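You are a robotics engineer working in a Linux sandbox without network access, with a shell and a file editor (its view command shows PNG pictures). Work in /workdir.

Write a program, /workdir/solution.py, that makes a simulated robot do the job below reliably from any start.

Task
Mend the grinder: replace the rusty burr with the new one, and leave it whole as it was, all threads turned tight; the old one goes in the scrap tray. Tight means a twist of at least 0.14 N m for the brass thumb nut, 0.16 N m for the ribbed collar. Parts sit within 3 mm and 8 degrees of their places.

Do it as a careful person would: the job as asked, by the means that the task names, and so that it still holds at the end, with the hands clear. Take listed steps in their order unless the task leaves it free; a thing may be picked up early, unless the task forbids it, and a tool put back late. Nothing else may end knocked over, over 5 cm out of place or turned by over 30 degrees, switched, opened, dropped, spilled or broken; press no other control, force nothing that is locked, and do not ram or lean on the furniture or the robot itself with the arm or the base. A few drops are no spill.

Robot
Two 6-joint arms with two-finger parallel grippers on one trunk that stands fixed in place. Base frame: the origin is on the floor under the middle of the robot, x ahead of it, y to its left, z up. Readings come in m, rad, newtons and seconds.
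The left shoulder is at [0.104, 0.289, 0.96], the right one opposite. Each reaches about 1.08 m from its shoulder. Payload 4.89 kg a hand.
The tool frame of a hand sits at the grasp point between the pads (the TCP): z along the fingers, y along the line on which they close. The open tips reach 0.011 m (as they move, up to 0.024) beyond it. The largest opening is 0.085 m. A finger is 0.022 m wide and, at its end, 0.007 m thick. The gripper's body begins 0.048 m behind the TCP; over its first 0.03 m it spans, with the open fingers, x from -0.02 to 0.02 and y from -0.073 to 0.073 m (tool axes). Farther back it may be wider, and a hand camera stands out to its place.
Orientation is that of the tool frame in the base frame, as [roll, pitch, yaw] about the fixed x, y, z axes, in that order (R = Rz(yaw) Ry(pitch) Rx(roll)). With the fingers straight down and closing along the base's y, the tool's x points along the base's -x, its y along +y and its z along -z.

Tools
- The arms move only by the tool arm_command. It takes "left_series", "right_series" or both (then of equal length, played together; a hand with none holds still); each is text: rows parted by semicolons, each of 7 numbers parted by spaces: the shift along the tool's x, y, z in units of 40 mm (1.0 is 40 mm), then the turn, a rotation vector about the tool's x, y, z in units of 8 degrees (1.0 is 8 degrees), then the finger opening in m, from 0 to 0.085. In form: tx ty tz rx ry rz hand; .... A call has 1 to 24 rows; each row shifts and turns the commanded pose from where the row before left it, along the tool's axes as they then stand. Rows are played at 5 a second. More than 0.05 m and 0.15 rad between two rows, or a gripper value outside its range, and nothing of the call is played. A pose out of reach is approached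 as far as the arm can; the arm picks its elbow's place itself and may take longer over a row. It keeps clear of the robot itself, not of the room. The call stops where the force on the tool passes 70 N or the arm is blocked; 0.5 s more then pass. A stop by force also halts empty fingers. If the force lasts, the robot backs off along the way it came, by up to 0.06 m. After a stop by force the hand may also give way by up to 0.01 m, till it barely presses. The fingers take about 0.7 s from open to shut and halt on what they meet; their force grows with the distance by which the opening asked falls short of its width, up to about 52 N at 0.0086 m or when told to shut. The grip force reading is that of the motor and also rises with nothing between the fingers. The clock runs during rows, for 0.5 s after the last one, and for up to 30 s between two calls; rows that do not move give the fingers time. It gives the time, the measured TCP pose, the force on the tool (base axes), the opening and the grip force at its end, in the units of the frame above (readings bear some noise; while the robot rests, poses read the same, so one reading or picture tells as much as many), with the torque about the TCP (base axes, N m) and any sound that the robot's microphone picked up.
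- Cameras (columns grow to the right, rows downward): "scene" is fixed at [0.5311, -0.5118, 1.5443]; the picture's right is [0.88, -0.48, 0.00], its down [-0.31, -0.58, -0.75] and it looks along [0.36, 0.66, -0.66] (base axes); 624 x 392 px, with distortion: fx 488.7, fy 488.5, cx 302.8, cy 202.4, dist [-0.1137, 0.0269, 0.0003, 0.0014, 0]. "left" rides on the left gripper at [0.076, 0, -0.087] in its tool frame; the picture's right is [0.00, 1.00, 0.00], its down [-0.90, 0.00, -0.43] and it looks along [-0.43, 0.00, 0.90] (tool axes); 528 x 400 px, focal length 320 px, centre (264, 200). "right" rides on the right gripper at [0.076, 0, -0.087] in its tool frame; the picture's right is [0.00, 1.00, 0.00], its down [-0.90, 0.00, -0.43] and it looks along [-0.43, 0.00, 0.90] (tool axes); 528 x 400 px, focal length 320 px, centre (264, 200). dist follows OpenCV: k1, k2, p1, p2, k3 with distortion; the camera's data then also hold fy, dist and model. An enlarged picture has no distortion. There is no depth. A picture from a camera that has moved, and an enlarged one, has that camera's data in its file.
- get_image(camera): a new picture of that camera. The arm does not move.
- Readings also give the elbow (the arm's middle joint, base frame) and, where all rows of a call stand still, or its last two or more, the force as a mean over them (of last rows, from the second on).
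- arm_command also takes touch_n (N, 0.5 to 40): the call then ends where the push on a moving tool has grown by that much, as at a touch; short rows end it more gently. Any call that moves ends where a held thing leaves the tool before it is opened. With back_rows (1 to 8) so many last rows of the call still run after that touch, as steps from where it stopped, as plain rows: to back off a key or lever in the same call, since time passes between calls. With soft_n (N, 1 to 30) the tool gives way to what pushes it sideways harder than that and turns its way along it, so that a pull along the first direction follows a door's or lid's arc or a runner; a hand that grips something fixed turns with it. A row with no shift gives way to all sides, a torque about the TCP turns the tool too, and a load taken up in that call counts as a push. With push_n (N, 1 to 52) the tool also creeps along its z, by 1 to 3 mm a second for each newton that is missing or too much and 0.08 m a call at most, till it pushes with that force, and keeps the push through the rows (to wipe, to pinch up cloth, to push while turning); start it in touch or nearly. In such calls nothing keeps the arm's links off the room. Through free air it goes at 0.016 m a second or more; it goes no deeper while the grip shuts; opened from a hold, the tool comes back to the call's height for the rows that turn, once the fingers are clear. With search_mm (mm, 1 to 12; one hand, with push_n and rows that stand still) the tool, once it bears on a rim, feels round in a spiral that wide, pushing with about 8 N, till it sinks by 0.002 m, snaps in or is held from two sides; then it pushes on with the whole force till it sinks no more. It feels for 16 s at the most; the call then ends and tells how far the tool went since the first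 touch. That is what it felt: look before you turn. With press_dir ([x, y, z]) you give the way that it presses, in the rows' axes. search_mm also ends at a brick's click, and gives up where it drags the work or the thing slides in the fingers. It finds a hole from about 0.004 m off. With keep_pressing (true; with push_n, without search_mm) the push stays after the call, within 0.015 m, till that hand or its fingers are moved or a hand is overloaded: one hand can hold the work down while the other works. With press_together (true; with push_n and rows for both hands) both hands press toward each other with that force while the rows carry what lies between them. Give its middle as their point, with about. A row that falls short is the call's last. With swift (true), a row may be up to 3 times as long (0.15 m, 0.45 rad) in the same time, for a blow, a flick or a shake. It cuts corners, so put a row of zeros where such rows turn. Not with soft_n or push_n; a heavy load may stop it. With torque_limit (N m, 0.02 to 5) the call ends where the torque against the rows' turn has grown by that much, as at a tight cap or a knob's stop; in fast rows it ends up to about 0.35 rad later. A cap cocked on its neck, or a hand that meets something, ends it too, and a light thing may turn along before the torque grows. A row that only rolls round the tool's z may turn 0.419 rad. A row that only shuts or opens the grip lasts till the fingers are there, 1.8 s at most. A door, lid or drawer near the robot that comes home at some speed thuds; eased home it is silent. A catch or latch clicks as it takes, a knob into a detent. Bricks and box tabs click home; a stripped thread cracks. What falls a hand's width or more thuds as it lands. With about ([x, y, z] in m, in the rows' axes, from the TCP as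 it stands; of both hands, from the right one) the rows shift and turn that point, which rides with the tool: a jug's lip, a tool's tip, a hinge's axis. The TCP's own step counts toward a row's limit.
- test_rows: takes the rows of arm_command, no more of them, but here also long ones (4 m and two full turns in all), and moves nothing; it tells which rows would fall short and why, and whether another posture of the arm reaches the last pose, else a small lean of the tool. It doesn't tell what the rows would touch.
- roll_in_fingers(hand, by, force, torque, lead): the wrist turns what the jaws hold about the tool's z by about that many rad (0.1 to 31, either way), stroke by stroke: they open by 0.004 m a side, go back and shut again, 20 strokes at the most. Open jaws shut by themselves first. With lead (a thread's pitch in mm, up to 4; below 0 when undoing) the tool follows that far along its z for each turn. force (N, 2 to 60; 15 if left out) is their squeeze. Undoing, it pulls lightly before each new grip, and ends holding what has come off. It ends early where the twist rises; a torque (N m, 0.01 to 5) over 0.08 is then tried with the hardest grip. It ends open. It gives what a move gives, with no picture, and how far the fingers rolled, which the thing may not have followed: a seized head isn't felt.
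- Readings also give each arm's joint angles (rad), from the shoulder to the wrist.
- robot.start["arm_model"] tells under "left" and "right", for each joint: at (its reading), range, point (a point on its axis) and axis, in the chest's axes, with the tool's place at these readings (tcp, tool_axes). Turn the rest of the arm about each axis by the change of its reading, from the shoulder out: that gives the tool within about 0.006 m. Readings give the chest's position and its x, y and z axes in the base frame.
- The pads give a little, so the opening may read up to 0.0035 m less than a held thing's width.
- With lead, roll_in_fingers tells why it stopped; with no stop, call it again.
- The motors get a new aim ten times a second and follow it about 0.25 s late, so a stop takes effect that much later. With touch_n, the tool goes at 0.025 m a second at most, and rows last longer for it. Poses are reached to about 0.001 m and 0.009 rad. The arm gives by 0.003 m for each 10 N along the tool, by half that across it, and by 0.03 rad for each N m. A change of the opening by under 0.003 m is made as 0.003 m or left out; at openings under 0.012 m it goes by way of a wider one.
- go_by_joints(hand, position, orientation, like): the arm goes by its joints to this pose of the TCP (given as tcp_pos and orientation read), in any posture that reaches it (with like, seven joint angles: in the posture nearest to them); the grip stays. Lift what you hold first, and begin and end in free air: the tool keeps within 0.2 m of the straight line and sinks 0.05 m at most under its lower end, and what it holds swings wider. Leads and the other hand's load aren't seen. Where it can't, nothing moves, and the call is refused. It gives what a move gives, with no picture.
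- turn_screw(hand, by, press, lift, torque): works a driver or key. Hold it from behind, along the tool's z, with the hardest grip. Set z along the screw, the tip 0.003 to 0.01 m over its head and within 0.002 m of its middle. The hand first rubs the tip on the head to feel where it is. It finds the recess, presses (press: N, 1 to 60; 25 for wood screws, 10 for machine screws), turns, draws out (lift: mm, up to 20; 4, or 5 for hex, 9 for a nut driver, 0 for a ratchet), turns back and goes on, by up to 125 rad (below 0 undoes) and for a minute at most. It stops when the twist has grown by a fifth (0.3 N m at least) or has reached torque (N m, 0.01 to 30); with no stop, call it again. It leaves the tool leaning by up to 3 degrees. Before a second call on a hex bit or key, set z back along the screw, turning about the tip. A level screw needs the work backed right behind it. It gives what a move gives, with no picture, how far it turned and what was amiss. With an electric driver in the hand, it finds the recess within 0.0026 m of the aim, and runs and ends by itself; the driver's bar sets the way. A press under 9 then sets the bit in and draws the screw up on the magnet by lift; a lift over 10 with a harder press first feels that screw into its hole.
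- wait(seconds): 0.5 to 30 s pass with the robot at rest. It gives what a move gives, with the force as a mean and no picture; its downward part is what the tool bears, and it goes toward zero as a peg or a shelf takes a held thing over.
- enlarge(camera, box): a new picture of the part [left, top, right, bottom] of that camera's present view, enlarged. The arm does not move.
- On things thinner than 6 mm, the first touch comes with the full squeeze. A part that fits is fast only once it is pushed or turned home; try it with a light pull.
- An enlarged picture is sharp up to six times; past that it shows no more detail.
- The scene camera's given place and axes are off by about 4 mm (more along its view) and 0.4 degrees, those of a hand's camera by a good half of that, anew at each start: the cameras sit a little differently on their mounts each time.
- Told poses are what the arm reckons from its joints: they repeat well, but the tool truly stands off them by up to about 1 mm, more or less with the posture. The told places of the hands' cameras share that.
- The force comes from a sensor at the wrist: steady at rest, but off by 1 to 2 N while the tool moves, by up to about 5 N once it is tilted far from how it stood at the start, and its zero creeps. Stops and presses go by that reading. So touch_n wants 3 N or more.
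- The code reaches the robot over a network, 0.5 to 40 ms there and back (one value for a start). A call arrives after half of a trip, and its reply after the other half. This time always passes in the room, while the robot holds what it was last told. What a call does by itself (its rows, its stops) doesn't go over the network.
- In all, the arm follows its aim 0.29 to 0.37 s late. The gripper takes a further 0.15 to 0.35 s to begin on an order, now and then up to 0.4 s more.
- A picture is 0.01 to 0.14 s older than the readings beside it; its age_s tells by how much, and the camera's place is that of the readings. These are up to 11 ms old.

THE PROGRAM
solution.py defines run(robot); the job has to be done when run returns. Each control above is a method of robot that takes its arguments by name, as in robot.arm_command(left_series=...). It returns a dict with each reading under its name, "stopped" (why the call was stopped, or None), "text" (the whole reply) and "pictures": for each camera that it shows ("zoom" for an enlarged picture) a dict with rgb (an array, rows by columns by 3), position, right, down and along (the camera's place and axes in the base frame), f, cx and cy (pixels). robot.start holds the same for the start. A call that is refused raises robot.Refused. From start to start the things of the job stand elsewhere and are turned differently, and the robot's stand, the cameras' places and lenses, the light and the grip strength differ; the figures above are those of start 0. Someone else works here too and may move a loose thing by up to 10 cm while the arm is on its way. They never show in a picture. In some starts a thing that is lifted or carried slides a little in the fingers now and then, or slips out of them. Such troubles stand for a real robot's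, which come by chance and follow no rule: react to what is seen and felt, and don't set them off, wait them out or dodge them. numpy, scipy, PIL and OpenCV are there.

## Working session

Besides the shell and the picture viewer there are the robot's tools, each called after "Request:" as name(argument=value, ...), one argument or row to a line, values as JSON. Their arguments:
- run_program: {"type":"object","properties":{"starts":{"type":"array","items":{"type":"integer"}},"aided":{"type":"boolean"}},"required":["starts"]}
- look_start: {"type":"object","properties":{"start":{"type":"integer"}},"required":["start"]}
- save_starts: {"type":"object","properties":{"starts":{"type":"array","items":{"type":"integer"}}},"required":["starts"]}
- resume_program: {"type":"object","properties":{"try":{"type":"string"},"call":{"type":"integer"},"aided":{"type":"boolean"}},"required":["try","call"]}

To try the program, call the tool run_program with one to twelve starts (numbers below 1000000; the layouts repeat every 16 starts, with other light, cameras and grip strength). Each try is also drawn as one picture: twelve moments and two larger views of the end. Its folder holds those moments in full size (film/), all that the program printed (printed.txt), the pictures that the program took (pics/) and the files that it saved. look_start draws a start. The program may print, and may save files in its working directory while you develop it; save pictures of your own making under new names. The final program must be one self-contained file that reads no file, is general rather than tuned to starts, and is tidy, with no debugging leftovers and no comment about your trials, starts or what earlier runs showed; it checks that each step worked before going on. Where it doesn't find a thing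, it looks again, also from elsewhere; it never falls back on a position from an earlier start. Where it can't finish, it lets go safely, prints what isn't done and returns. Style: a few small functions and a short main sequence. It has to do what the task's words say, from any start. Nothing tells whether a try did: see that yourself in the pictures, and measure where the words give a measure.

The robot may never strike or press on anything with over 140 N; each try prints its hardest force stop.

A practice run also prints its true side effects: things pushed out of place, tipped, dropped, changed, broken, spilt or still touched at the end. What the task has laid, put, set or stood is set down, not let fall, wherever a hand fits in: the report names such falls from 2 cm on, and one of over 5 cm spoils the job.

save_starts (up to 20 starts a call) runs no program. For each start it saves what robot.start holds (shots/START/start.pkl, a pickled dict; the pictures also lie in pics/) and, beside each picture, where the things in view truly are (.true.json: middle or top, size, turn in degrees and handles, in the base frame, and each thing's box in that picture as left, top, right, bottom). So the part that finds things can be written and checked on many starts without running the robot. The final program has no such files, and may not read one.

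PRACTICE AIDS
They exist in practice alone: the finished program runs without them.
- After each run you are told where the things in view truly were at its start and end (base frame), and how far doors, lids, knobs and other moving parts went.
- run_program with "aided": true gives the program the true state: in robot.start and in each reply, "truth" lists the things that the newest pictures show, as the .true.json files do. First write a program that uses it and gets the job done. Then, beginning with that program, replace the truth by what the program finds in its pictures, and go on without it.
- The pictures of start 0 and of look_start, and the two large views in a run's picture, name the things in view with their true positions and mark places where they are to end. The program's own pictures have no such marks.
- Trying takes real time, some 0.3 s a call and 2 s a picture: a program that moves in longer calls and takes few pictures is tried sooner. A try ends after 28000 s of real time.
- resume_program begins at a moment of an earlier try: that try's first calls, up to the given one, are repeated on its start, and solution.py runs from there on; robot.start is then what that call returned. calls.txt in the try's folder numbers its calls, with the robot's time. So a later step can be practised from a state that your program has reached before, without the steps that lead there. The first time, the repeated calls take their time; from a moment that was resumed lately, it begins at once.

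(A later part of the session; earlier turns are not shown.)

```bash
cd /workdir; ls; ls dev runs; wc -l dev/main.py; sed -n 1,450p dev/main.py
```

```text
dev
pics
runs
shots
solution.py
start0
dev:
ba.pkl
ba.py
dims.py
dims2.py
dims3.py
e1.py
fing.py
hook.py
last.sh
lib.py
m.py
main.py
main_015.py
mont.py
o.png
o2.png
only_begin.py
ov.py
scene0.png
scene1.png
scene2.png
scene3.png
t1.py
t10.py
t2.py
t3.py
t4.py
t5.py
t6.py
t7.py
t8.py
t9.py
vis.py

runs:
002_start0
003_start0
004_start0
005_start0
006_start0
007_start0
008_start0
009_start0
010_start0
011_start0
012_start0
013_start0
014_start0
014_start1
014_start10
014_start12
014_start13
014_start14
014_start2
014_start3
014_start4
014_start6
014_start7
014_start9
015_start1
015_start3
015_start4
016_start4
017_start0
018_start1
018_start10
018_start11
018_start13
018_start14
018_start15
018_start2
018_start3
018_start5
018_start7
018_start8
018_start9
019_start16
019_start17
019_start18
019_start19
019_start21
019_start22
019_start23
019_start24
019_start25
019_start26
019_start27
019_start30
872 dev/main.py
"""Mends the coffee grinder: strips it to its shaft, swaps the burr and builds it up again.

Poses are 4x4 matrices in the base frame. A part's pose lies in the middle of its top face.
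"""
import itertools
from dataclasses import dataclass

import cv2
import numpy as np
from numpy.linalg import inv, norm
from scipy.spatial.transform import Rotation

TABLE = 0.74            # height of the bench top
BODY_TOP = 0.098        # the grinder's housing, over the bench
STUD_TOP = 0.136        # the tip of its shaft, over the bench
TRAY_FLOOR = 0.004
TRAY_SIZE = np.array([0.130, 0.104])
WIDE_OPEN = 0.085
TRIES = 6


class Mishap(Exception):
    """A step went wrong, and may be tried again."""


# ---------------------------------------------------------------- geometry

def frame(shift=(0, 0, 0), turn=(0, 0, 0)):
    pose = np.eye(4)
    pose[:3, :3], pose[:3, 3] = Rotation.from_rotvec(turn).as_matrix(), shift
    return pose


def upright(place, yaw=0.0):
    return frame(place, (0, 0, yaw))


def downward(yaw, tilt):
    """The tool with its fingers down and its camera behind them, leaning toward yaw by tilt."""
    return frame(turn=(0, 0, yaw)) @ frame(turn=(0, np.pi - tilt, 0))


def raised(pose, by):
    return frame((0, 0, by)) @ pose


def apply(pose, points):
    return points @ pose[:3, :3].T + pose[:3, 3]


def heading(pose):
    return np.arctan2(pose[1, 0], pose[0, 0])


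def slant(pose):
    return np.arccos(min(1.0, abs(pose[2, 2])))


def wrap(angle):
    return (angle + np.pi) % (2 * np.pi) - np.pi


def circle(radius, centre=(0, 0, 0), count=60):
    """Outlines are arrays of short strokes, each a pair of points."""
    angles = np.arange(count)[:, None] * 2 * np.pi / count + [0, 0.001]
    return centre + radius * np.stack([np.cos(angles), np.sin(angles), 0 * angles], -1)


def line(start, end, count=10):
    shares = np.linspace(0, 1, count)[:, None, None] + [[0], [0.001]]
    return start + shares * np.subtract(end, start)


def repeated(outline, times):
    return np.vstack([apply(upright((0, 0, 0), 2 * np.pi * k / times), outline) for k in range(times)])


# ---------------------------------------------------------------- the things

@dataclass(eq=False)
class Part:
    name: str
    outline: np.ndarray         # the round edges of its top face
    radius: float
    height: float               # from its foot to its top face
    seat: float                 # its top face over the bench, when fitted
    width: float = 0.0          # between the pads
    depth: float = 0.0          # of the fingertips under its top face
    aside: float = 0.0          # of the grip from its axis
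    ways: int = 4               # in how many turned positions it may be fitted
    key: np.ndarray = None      # the edges that show how it is turned
    brown: bool = False
    pitch: float = 0.0          # of its thread
    travel: float = 0.0         # from the thread's start to its seat
    twist: float = 0.0          # what counts as tight, N m
    tight: bool = False
    measured: bool = False      # whether seat is as the camera saw it before the part came off
    pose: np.ndarray = None


def make_parts():
    """The bare neck, the stack on it from the bottom up, and the new burr."""
    hole = repeated(line((0.00442, -0.0035, 0), (0.00442, 0.0035, 0)), 4)
    lug = [(0.0208, -0.004, -0.011), (0.024, -0.004, -0.011), (0.024, 0.004, -0.011), (0.0208, 0.004, -0.011)]
    lugs = repeated(np.vstack([line(a, b, 5) for a, b in zip(lug, lug[1:])]), 2)
    burr = dict(outline=circle(0.0088), radius=0.0135, height=0.030, seat=0.125, width=0.017, depth=0.013, key=hole)
    return [
        Part('neck', np.vstack([circle(0.0236), circle(0.0218)]), 0.025, 0.011, 0.1088),
        Part('rusty burr', brown=True, **burr),
        Part('thumb nut', np.vstack([circle(0.0105), circle(0.0033, count=30)]), 0.011, 0.014, 0.139,
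             width=0.0205, depth=0.012, brown=True, pitch=0.001, travel=0.0064, twist=0.14),
        Part('ring burr', np.vstack([circle(0.0204), circle(0.0153)]), 0.024, 0.025, 0.120,
             width=0.039, depth=0.008, ways=2, key=lugs),
        Part('collar', np.vstack([circle(0.0287), circle(0.0223, (0, 0, -0.0014))]), 0.029, 0.037, 0.1364,
             width=0.056, depth=0.022, pitch=0.002, travel=0.005, twist=0.16),
        Part('hopper', np.vstack([circle(0.0416), circle(0.0386)]), 0.042, 0.070, 0.194,
             width=0.005, depth=0.025, aside=0.040, ways=1, brown=True),
        Part('lid', circle(0.0429, count=120), 0.043, 0.0085, 0.1955, width=0.023, depth=-0.003, ways=1),
        Part('new burr', **burr),
    ]


HOUSING = np.array([0.115, 0.150])
BUTTON = (0, -0.048, BODY_TOP)      # in the grinder's frame, which lies on its axis, at the bench
FINGERTIPS = np.vstack([line(np.multiply(a, (1, side, 1)), np.multiply(b, (1, side, 1)))
                        for side in (1, -1) for a, b in (
                            ((0.0097, 0.0445, 0.0092), (0.0097, 0.048, 0.0092)),
                            ((-0.006, 0.0427, 0.011), (0.007, 0.0427, 0.011)),
                            ((-0.011, 0.0427, 0.004), (-0.011, 0.0427, -0.008)),
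                            ((0.011, 0.0491, 0.007), (0.011, 0.0491, 0.001)))])
OVERLOOKS = ((-0.1, -0.05, 0, 0.2), (0.04, 0, 0, 0), (-0.03, -0.2, 0.3, 0.2), (0, 0.12, -0.6, 0.2))
CAMERA = frame((0.076, 0, -0.087), (0, -0.4438, 0)) @ frame(turn=(0, 0, np.pi / 2))


# ---------------------------------------------------------------- pictures

def sample(image, pixels):
    pixels = pixels.astype(np.float32) - 0.5
    return cv2.remap(image, pixels[..., 0], pixels[..., 1], cv2.INTER_LINEAR, borderValue=(np.nan,) * 3)


def edge_field(image, blur):
    """Per pixel, the direction across an edge as a doubled angle; near zero where there is none."""
    down, right = np.nan_to_num(np.gradient(cv2.GaussianBlur(image, (0, 0), blur), axis=(0, 1)))
    field = ((right + 1j * down) ** 2).sum(2) / ((right ** 2 + down ** 2).sum(2) + (1.6 / blur) ** 2)
    return np.dstack([field.real, field.imag]).astype(np.float32)


def crossing(strokes):
    """What edge_field holds where an edge runs along these flat strokes."""
    along = (strokes[..., 1, :2] - strokes[..., 0, :2]) @ [1, 1j]
    doubled = -(along / abs(along)) ** 2
    return np.stack([doubled.real, doubled.imag], -1)


class View:
    """A picture, with the pose of the camera that took it."""

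    def __init__(self, picture, camera):
        self.camera, self.focal = camera, picture['f']
        self.centre = np.array([picture['cx'], picture['cy']])
        self.rgb = cv2.GaussianBlur(picture['rgb'].astype(np.float32), (0, 0), 1.0)

    def pixel(self, points):
        seen = apply(inv(self.camera), points)
        return self.centre + self.focal * seen[..., :2] / seen[..., 2:]

    def scale(self, pose):
        """Pixels per metre at this pose."""
        return self.focal / norm(pose[:3, 3] - self.camera[:3, 3])

    def plan(self, centre, half, cell):
        """A level grid of points round centre, and their colours."""
        steps = np.arange(-round(half / cell), round(half / cell) + 1) * cell
        points = centre + np.stack(np.broadcast_arrays(steps[None], steps[:, None], 0), -1)
        return points, sample(self.rgb, self.pixel(points))

    def search(self, outline, centre, spread):
        """The likely places of a level, round outline within spread of centre, the best first."""
        size = abs(outline[..., :2]).max()
        cell = np.clip(spread / 40, 0.0003, 0.0008)
        points, colours = self.plan(centre, spread + size + 4 * cell, cell)
        field, half = edge_field(colours, 0.8), int(size / cell) + 2
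        kernel = np.zeros((2 * half + 1, 2 * half + 1, 2), np.float32)
        columns, rows = np.round(outline[:, 0, :2].T / cell).astype(int) + half
        np.add.at(kernel, (rows, columns), crossing(outline) / len(outline))
        score = sum(cv2.filter2D(field[..., k], -1, kernel[..., k], borderType=cv2.BORDER_CONSTANT) for k in (0, 1))
        peaks = (score == cv2.dilate(score, np.ones((9, 9)))) & (score > 0.3)
        return points[peaks][np.argsort(-score[peaks])[:30]]

    def sweep(self, outline, pose, spans):
        """The best of a grid of poses: so far each way along and about the axes of this one."""
        step, lever = 0.0006, norm(outline, axis=2).max()
        counts = 2 * np.ceil(np.multiply(spans, [1, 1, 1, lever, lever, lever]) / step).astype(int) + 1
        grid = np.array(list(itertools.product(*(np.linspace(-s, s, n) for s, n in zip(spans, counts)))))
        turned = np.einsum('gij,nkj->gnki', Rotation.from_rotvec(grid[:, 3:]).as_matrix(), outline)
        strokes = self.pixel(apply(pose, turned + grid[:, None, None, :3]))
        field = edge_field(self.rgb, max(0.5, 0.4 * step * self.scale(pose)))
        score = np.nan_to_num(sample(field, strokes[:, :, 0]) * crossing(strokes)).sum(2).mean(1)
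        return pose @ frame(*np.split(grid[score.argmax()], 2))

    def edges(self, strokes, reach):
        """For each stroke: the nearest strong edge within reach (pixels), its normal and its contrast."""
        pixels = self.pixel(strokes)
        along = pixels[:, 1] - pixels[:, 0]
        along /= norm(along, axis=1, keepdims=True)
        normal, steps = along[:, ::-1] * [1, -1], np.arange(-int(reach) - 3, int(reach) + 4)
        across = pixels[:, :1] + normal[:, None] * steps[:, None]
        profile = sum(sample(self.rgb, across + k * along[:, None]) for k in (-2, 0, 2)) / 3
        slope = np.nan_to_num(norm(profile[:, 2:] - profile[:, :-2], axis=2))
        left, middle, right, steps = slope[:, :-2], slope[:, 1:-1], slope[:, 2:], steps[2:-2]
        peaks = middle * (middle >= np.maximum(left, right))
        best = np.arange(len(strokes)), (peaks * np.exp(-0.5 * (steps / reach) ** 2)).argmax(1)
        between = 0.5 * (left - right)[best] / np.minimum((left + right - 2 * middle)[best], -1e-6)
        return pixels[:, 0] + normal * (steps[best[1]] + between.clip(-1, 1))[:, None], normal, peaks[best]

    def fit(self, outline, pose, slack):
        """Snaps an outline to the edges, with this slack along and about its axes.

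        Gives the pose and the share of the outline that lies on an edge.
        """
        change, scale, stiffness = np.zeros(6), self.scale(pose), np.maximum(slack, 1e-5) ** -2.0

        def misses(change):
            placed = apply(pose @ frame(*np.split(change, 2)), outline[:, 0])
            return ((self.pixel(placed) - found) * normal).sum(1) / scale

        for reach in (0.001, 0.0007, 0.0005):
            found, normal, contrast = self.edges(apply(pose @ frame(*np.split(change, 2)), outline), reach * scale)
            for width in reach / np.array([2, 3, 4]):
                miss = misses(change)
                slopes = np.array([misses(change + nudge) - miss for nudge in 1e-5 * np.eye(6)]) / 1e-5
                weights = (np.minimum(contrast / 5, 1) / (1 + (miss / width) ** 2) / 0.0003) ** 2
                change -= np.linalg.solve(slopes * weights @ slopes.T + np.diag(stiffness),
                                          slopes @ (weights * miss) + stiffness * change)
        near = max(0.0002, 0.5 / scale, 0.005 * np.ptp(outline[..., 0]))
        return pose @ frame(*np.split(change, 2)), np.mean((abs(misses(change)) < near) & (contrast > 2))

    def shows(self, part, guess):
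        """The pose of the part if it is about at guess, else None."""
        starts = [guess] + [upright(place, heading(guess)) for rise in (0, -0.002, 0.002)
                            for place in self.search(part.outline, raised(guess, rise)[:3, 3], 0.01)[:1]]
        fits = [self.fit(part.outline, start, (0.005, 0.005, 0.005, 0.05, 0.05, 0)) for start in starts]
        pose, share = next(fit for fit in fits if fit[1] > max(share for _, share in fits) - 0.03)
        if part.key is not None:
            pose = self.sweep(part.key, pose, (0, 0, 0, 0, 0, np.pi / part.ways))
            pose, share = self.fit(np.vstack([part.outline, part.key]), pose, (0.005, 0.005, 0.005, 0.05, 0.05, 0.1))
        face = apply(pose, 0.95 * part.outline[None, :60, 0])
        red, _, blue = np.median(np.nan_to_num(sample(self.rgb, self.pixel(face)))[0], axis=0)
        near = norm((pose - guess)[:3, 3]) < 0.015
        return pose if near and share > 0.65 and (red > 1.4 * blue) == part.brown else None


def find_grinder(picture):
    """Roughly where the grinder stands: the largest red patch in a picture of the scene camera."""
    red, green, blue = np.moveaxis(cv2.GaussianBlur(picture['rgb'].astype(np.float32), (0, 0), 1.0), 2, 0)
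    mask = cv2.morphologyEx(np.uint8(red > 2 * np.maximum(green, blue) + 8), cv2.MORPH_OPEN, np.ones((3, 3)))
    count, _, stats, middles = cv2.connectedComponentsWithStats(mask)
    if count < 2 or stats[1:, cv2.CC_STAT_AREA].max() < 400:
        return None
    lens = np.array([[picture['f'], 0, picture['cx']], [0, picture.get('fy', picture['f']), picture['cy']], [0, 0, 1]])
    middle = middles[1 + stats[1:, cv2.CC_STAT_AREA].argmax()]
    x, y = cv2.undistortPoints(middle[None, None], lens, picture.get('dist')).ravel()
    ray = x * picture['right'] + y * picture['down'] + picture['along']
    place = picture['position'] + ray * (TABLE + 0.7 * BODY_TOP - picture['position'][2]) / ray[2]
    return upright((*place[:2], TABLE), -np.pi / 2)


def find_heading(view, grinder):
    """The grinder's pose, turned to fit the straight edges of its red housing and the place of its button."""
    def redness(colours):
        return (colours[..., 0] - colours[..., 1]) / (colours[..., 0] + colours[..., 1] + 30)

    _, colours = view.plan(grinder[:3, 3] + (0, 0, BODY_TOP), 0.11, 0.001)
    down, right = np.nan_to_num(np.gradient(cv2.GaussianBlur(redness(colours), (0, 0), 2.0)))
    slope = (right + 1j * down)[np.hypot(right, down) > 0.02]
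    yaws = np.radians(np.arange(0, 90, 0.2))
    votes = np.exp(30 * (np.cos(4 * (np.angle(slope) - yaws[:, None])) - 1)) @ abs(slope) ** 2

    def button(pose):
        disc, ring = (np.nan_to_num(redness(sample(view.rgb, view.pixel(apply(pose, circle(radius, BUTTON)))))).mean()
                      for radius in (0.003, 0.013))
        return ring - disc + 0.05 * np.cos(heading(pose) - heading(grinder))

    return max((upright(grinder[:3, 3], yaws[votes.argmax()] + k * np.pi / 2) for k in range(4)), key=button)


def find_tray(view, centre):
    """The pose of the scrap tray's floor: a yellow rectangle of the right size, seen whole."""
    points, colours = view.plan((*centre[:2], TABLE + 0.02), 0.5, 0.002)
    red, green, blue = np.moveaxis(np.nan_to_num(colours), 2, 0)
    yellow = np.uint8((green > 2.2 * blue + 5) & (red > green) & (red < 1.7 * green))
    for contour in cv2.findContours(yellow, cv2.RETR_EXTERNAL, cv2.CHAIN_APPROX_SIMPLE)[0]:
        middle, sides, angle = cv2.minAreaRect(contour)
        if abs(0.002 * np.sort(sides)[::-1] - TRAY_SIZE).max() < 0.018:
            place = points[0, 0, :2] + 0.002 * np.array(middle)
            return upright((*place, TABLE + TRAY_FLOOR), np.radians(angle + 90 * (sides[1] > sides[0])))
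    return None


def find_room(view, centre):
    """Places on the bench, each with its distance from all that is not bare green bench."""
    points, colours = view.plan((*centre[:2], TABLE), 0.4, 0.002)
    tint = np.log(np.nan_to_num(colours) + 4)
    tint -= tint.mean(2, keepdims=True)
    green = tint[..., 1] - tint[..., 0] > 0.08
    bare = np.pad(np.uint8(norm(tint - np.median(tint[green], axis=0), axis=2) < 0.09), 1)
    rim = max(cv2.findContours(bare, cv2.RETR_EXTERNAL, cv2.CHAIN_APPROX_SIMPLE)[0], key=cv2.contourArea)
    bench = cv2.fillConvexPoly(0 * bare, cv2.convexHull(rim), 1)
    to_things, to_rim = (0.002 * cv2.distanceTransform(mask, cv2.DIST_L2, 5)[1:-1, 1:-1] for mask in (bare, bench))
    room = np.minimum(to_things, to_rim - 0.018)
    return points[::5, ::5].reshape(-1, 3), room[::5, ::5].ravel()


# ---------------------------------------------------------------- the arm

def fingertip(opening):
    """How far the fingertips reach beyond the TCP."""
    return np.interp(opening, (0.02, 0.039, 0.056, 0.085), (0.024, 0.0215, 0.018, 0.011))


def hull(opening):
    """Points on the fingers, their links, the gripper's body and the camera, in the tool frame."""
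    half = opening / 2
    boxes = ((0, 0.011, half + 0.008, fingertip(opening)), (0, 0.018, half + 0.02, -0.015),
             (0, 0.02, half + 0.032, -0.03), (0, 0.04, 0.073, -0.06), (0.08, 0.03, 0.035, -0.06))
    return np.array([(x + dx * i, dy * j, z) for x, dx, dy, z in boxes for i in (-1, 0, 1) for j in (-1, -0.5, 0.5, 1)])


class Hand:
    """One arm, with its gripper and its camera."""

    def __init__(self, robot, side):
        self.robot, self.side, self.mount = robot, side, CAMERA
        self.shoulder = np.array([0.06, 0.42 if side == 'left' else -0.42, 0.96])
        self.opening, self.part, self.hold = WIDE_OPEN, None, None
        self.note(robot.start, True)

    def note(self, reply, aimless=False):
        self.reply = reply
        self.pose = frame(self.read('tcp_pos'), Rotation.from_euler('xyz', self.read('orientation')).as_rotvec())
        stop = reply['stopped'] or ('a pose is out of reach' if 'out of reach' in reply['text'] else '')
        if aimless or stop:
            self.aim = self.pose
        return stop

    def read(self, name):
        return self.reply[f'{self.side}_{name}']

    def bearing(self, pose):
        x, y, _ = pose[:3, 3] - self.shoulder
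        return np.arctan2(y, x)

    def reaches(self, pose):
        x, y, z = apply(pose, np.array([0, 0, -0.242])) - self.shoulder
        lean = np.arctan2(pose[:2, 2] @ (x, y) / np.hypot(x, y), -pose[2, 2])
        out = np.sqrt(max(0.0, x * x + y * y - 0.133 ** 2))
        return np.hypot(out - 0.0997 * np.cos(lean), z - 0.0997 * np.sin(lean)) < 0.812

    def eased(self, pose):
        """The pose, leaning outward as far as it takes to reach it."""
        bearing, pose = self.bearing(pose), pose.copy()
        lean = frame(turn=0.03 * np.array([np.sin(bearing), -np.cos(bearing), 0]))[:3, :3]
        while not self.reaches(pose) and slant(pose) < 0.9:
            pose[:3, :3] = lean @ pose[:3, :3]
        return pose

    def play(self, goal, step, rest=0, **options):
        """Goes straight to goal in rows of at most step; gives why it was stopped, if it was."""
        shift, turn = (inv(self.aim) @ goal)[:3, 3], Rotation.from_matrix((inv(self.aim) @ goal)[:3, :3]).as_rotvec()
        count = int(max(norm(shift) / step, norm(turn) / min(0.14, 4 * step))) + 1
        rows = [(*(shift @ frame(turn=turn * k / count)[:3, :3] / count / 0.04), *np.degrees(turn / count) / 8)
                for k in range(count)] + [(0,) * 6] * rest
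        self.aim = goal
        for first in range(0, len(rows), 24):
            series = '; '.join(' '.join(f'{v:.6f}' for v in (*row, self.opening)) for row in rows[first:first + 24])
            stop = self.note(self.robot.arm_command(**{f'{self.side}_series': series}, **options))
            if stop:
                break
        if self.part and ('left the tool' in stop or self.read('opening') < self.part.width - 0.004):
            lost, self.part = self.part, None
            raise Mishap(f'the {lost.name} slipped out of the fingers')
        return stop

    def move(self, goal, rest=0):
        stop = self.play(goal, 0.03 if self.part else 0.045, rest)
        if stop:
            raise Mishap(stop)

    def feel(self, goal, force=5):
        """Goes slowly to goal; tells whether it met something on the way."""
        return bool(self.play(goal, 0.005, touch_n=force))

    def set_fingers(self, opening):
        self.opening = opening
        self.play(self.aim, 0.01)

    def roll(self, **how):
        stop = self.note(self.robot.roll_in_fingers(hand=self.side, **how), True)
        return stop, abs(self.reply.get('fingers rolled', 0))

    def travel(self, goal, level):
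        """Goes to goal by a way on which the TCP crosses the bench no lower than level."""
        if self.aim[2, 3] < level - 0.002:
            self.move(self.eased(raised(self.aim, level - self.aim[2, 3])))
        wrist = self.read('joint angles')[-1]
        if abs(wrist - Rotation.from_matrix((inv(self.aim) @ goal)[:3, :3]).as_rotvec()[2]) > 2.4:
            self.move(self.eased(self.aim @ frame(turn=(0, 0, wrist))))
        if goal[2, 3] < level - 0.002:
            self.move(self.eased(raised(goal, level - goal[2, 3])))
        self.move(self.eased(goal), rest=2)

    def look(self, pose=None, radius=None):
        """A picture; enlarged round pose, if one is given."""
        camera = self.pose @ self.mount
        if pose is None:
            return View(self.robot.get_image(camera=self.side)['pictures'][self.side], camera)
        whole = self.robot.start['pictures'][self.side]
        view, size = View(whole, camera), np.array(whole['rgb'].shape[1::-1]) / 2
        half = size * np.clip(radius * view.scale(pose) / size[1], 1 / 6, 0.9)
        middle = view.pixel(pose[:3, 3]).clip(half, 2 * size - half)
        box = [int(v) for v in (*(middle - half), *(middle + half))]
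        return View(self.robot.enlarge(camera=self.side, box=box)['pictures']['zoom'], camera)

    def calibrate(self, view):
        """Finds how the camera sits on its mount, from a view of the wide open fingers."""
        seen = view.sweep(FINGERTIPS, self.pose, (0.005, 0.005, 0.006, 0, 0, 0))
        seen, share = view.fit(FINGERTIPS, seen, (0.005, 0.005, 0.005, 0, 0, 0.004))
        if share > 0.6:
            self.mount = inv(seen) @ view.camera
            view.camera = self.pose @ self.mount
        return share > 0.6


# ---------------------------------------------------------------- the job

def hold_on(part, yaw, tilt):
    """The tool's pose in the frame of a part that it holds."""
    tool = downward(yaw, tilt)
    tips = tool[:3, 1] * part.aside - (0, 0, part.depth - 0.011 * np.sin(tilt))
    return frame(tips - fingertip(part.width) * tool[:3, 2]) @ tool


def vantage(pose, distance, yaw, tilt=0.18, ray=0.25):
    """The tool's pose from which its camera sees pose at this distance, past whatever it holds."""
    return frame(pose[:3, 3]) @ downward(yaw, tilt) @ frame(-CAMERA[:3, 3] - distance * np.array([-ray, 0, 1]))


class Job:
    """What is known of the bench, and the steps of the work."""
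```

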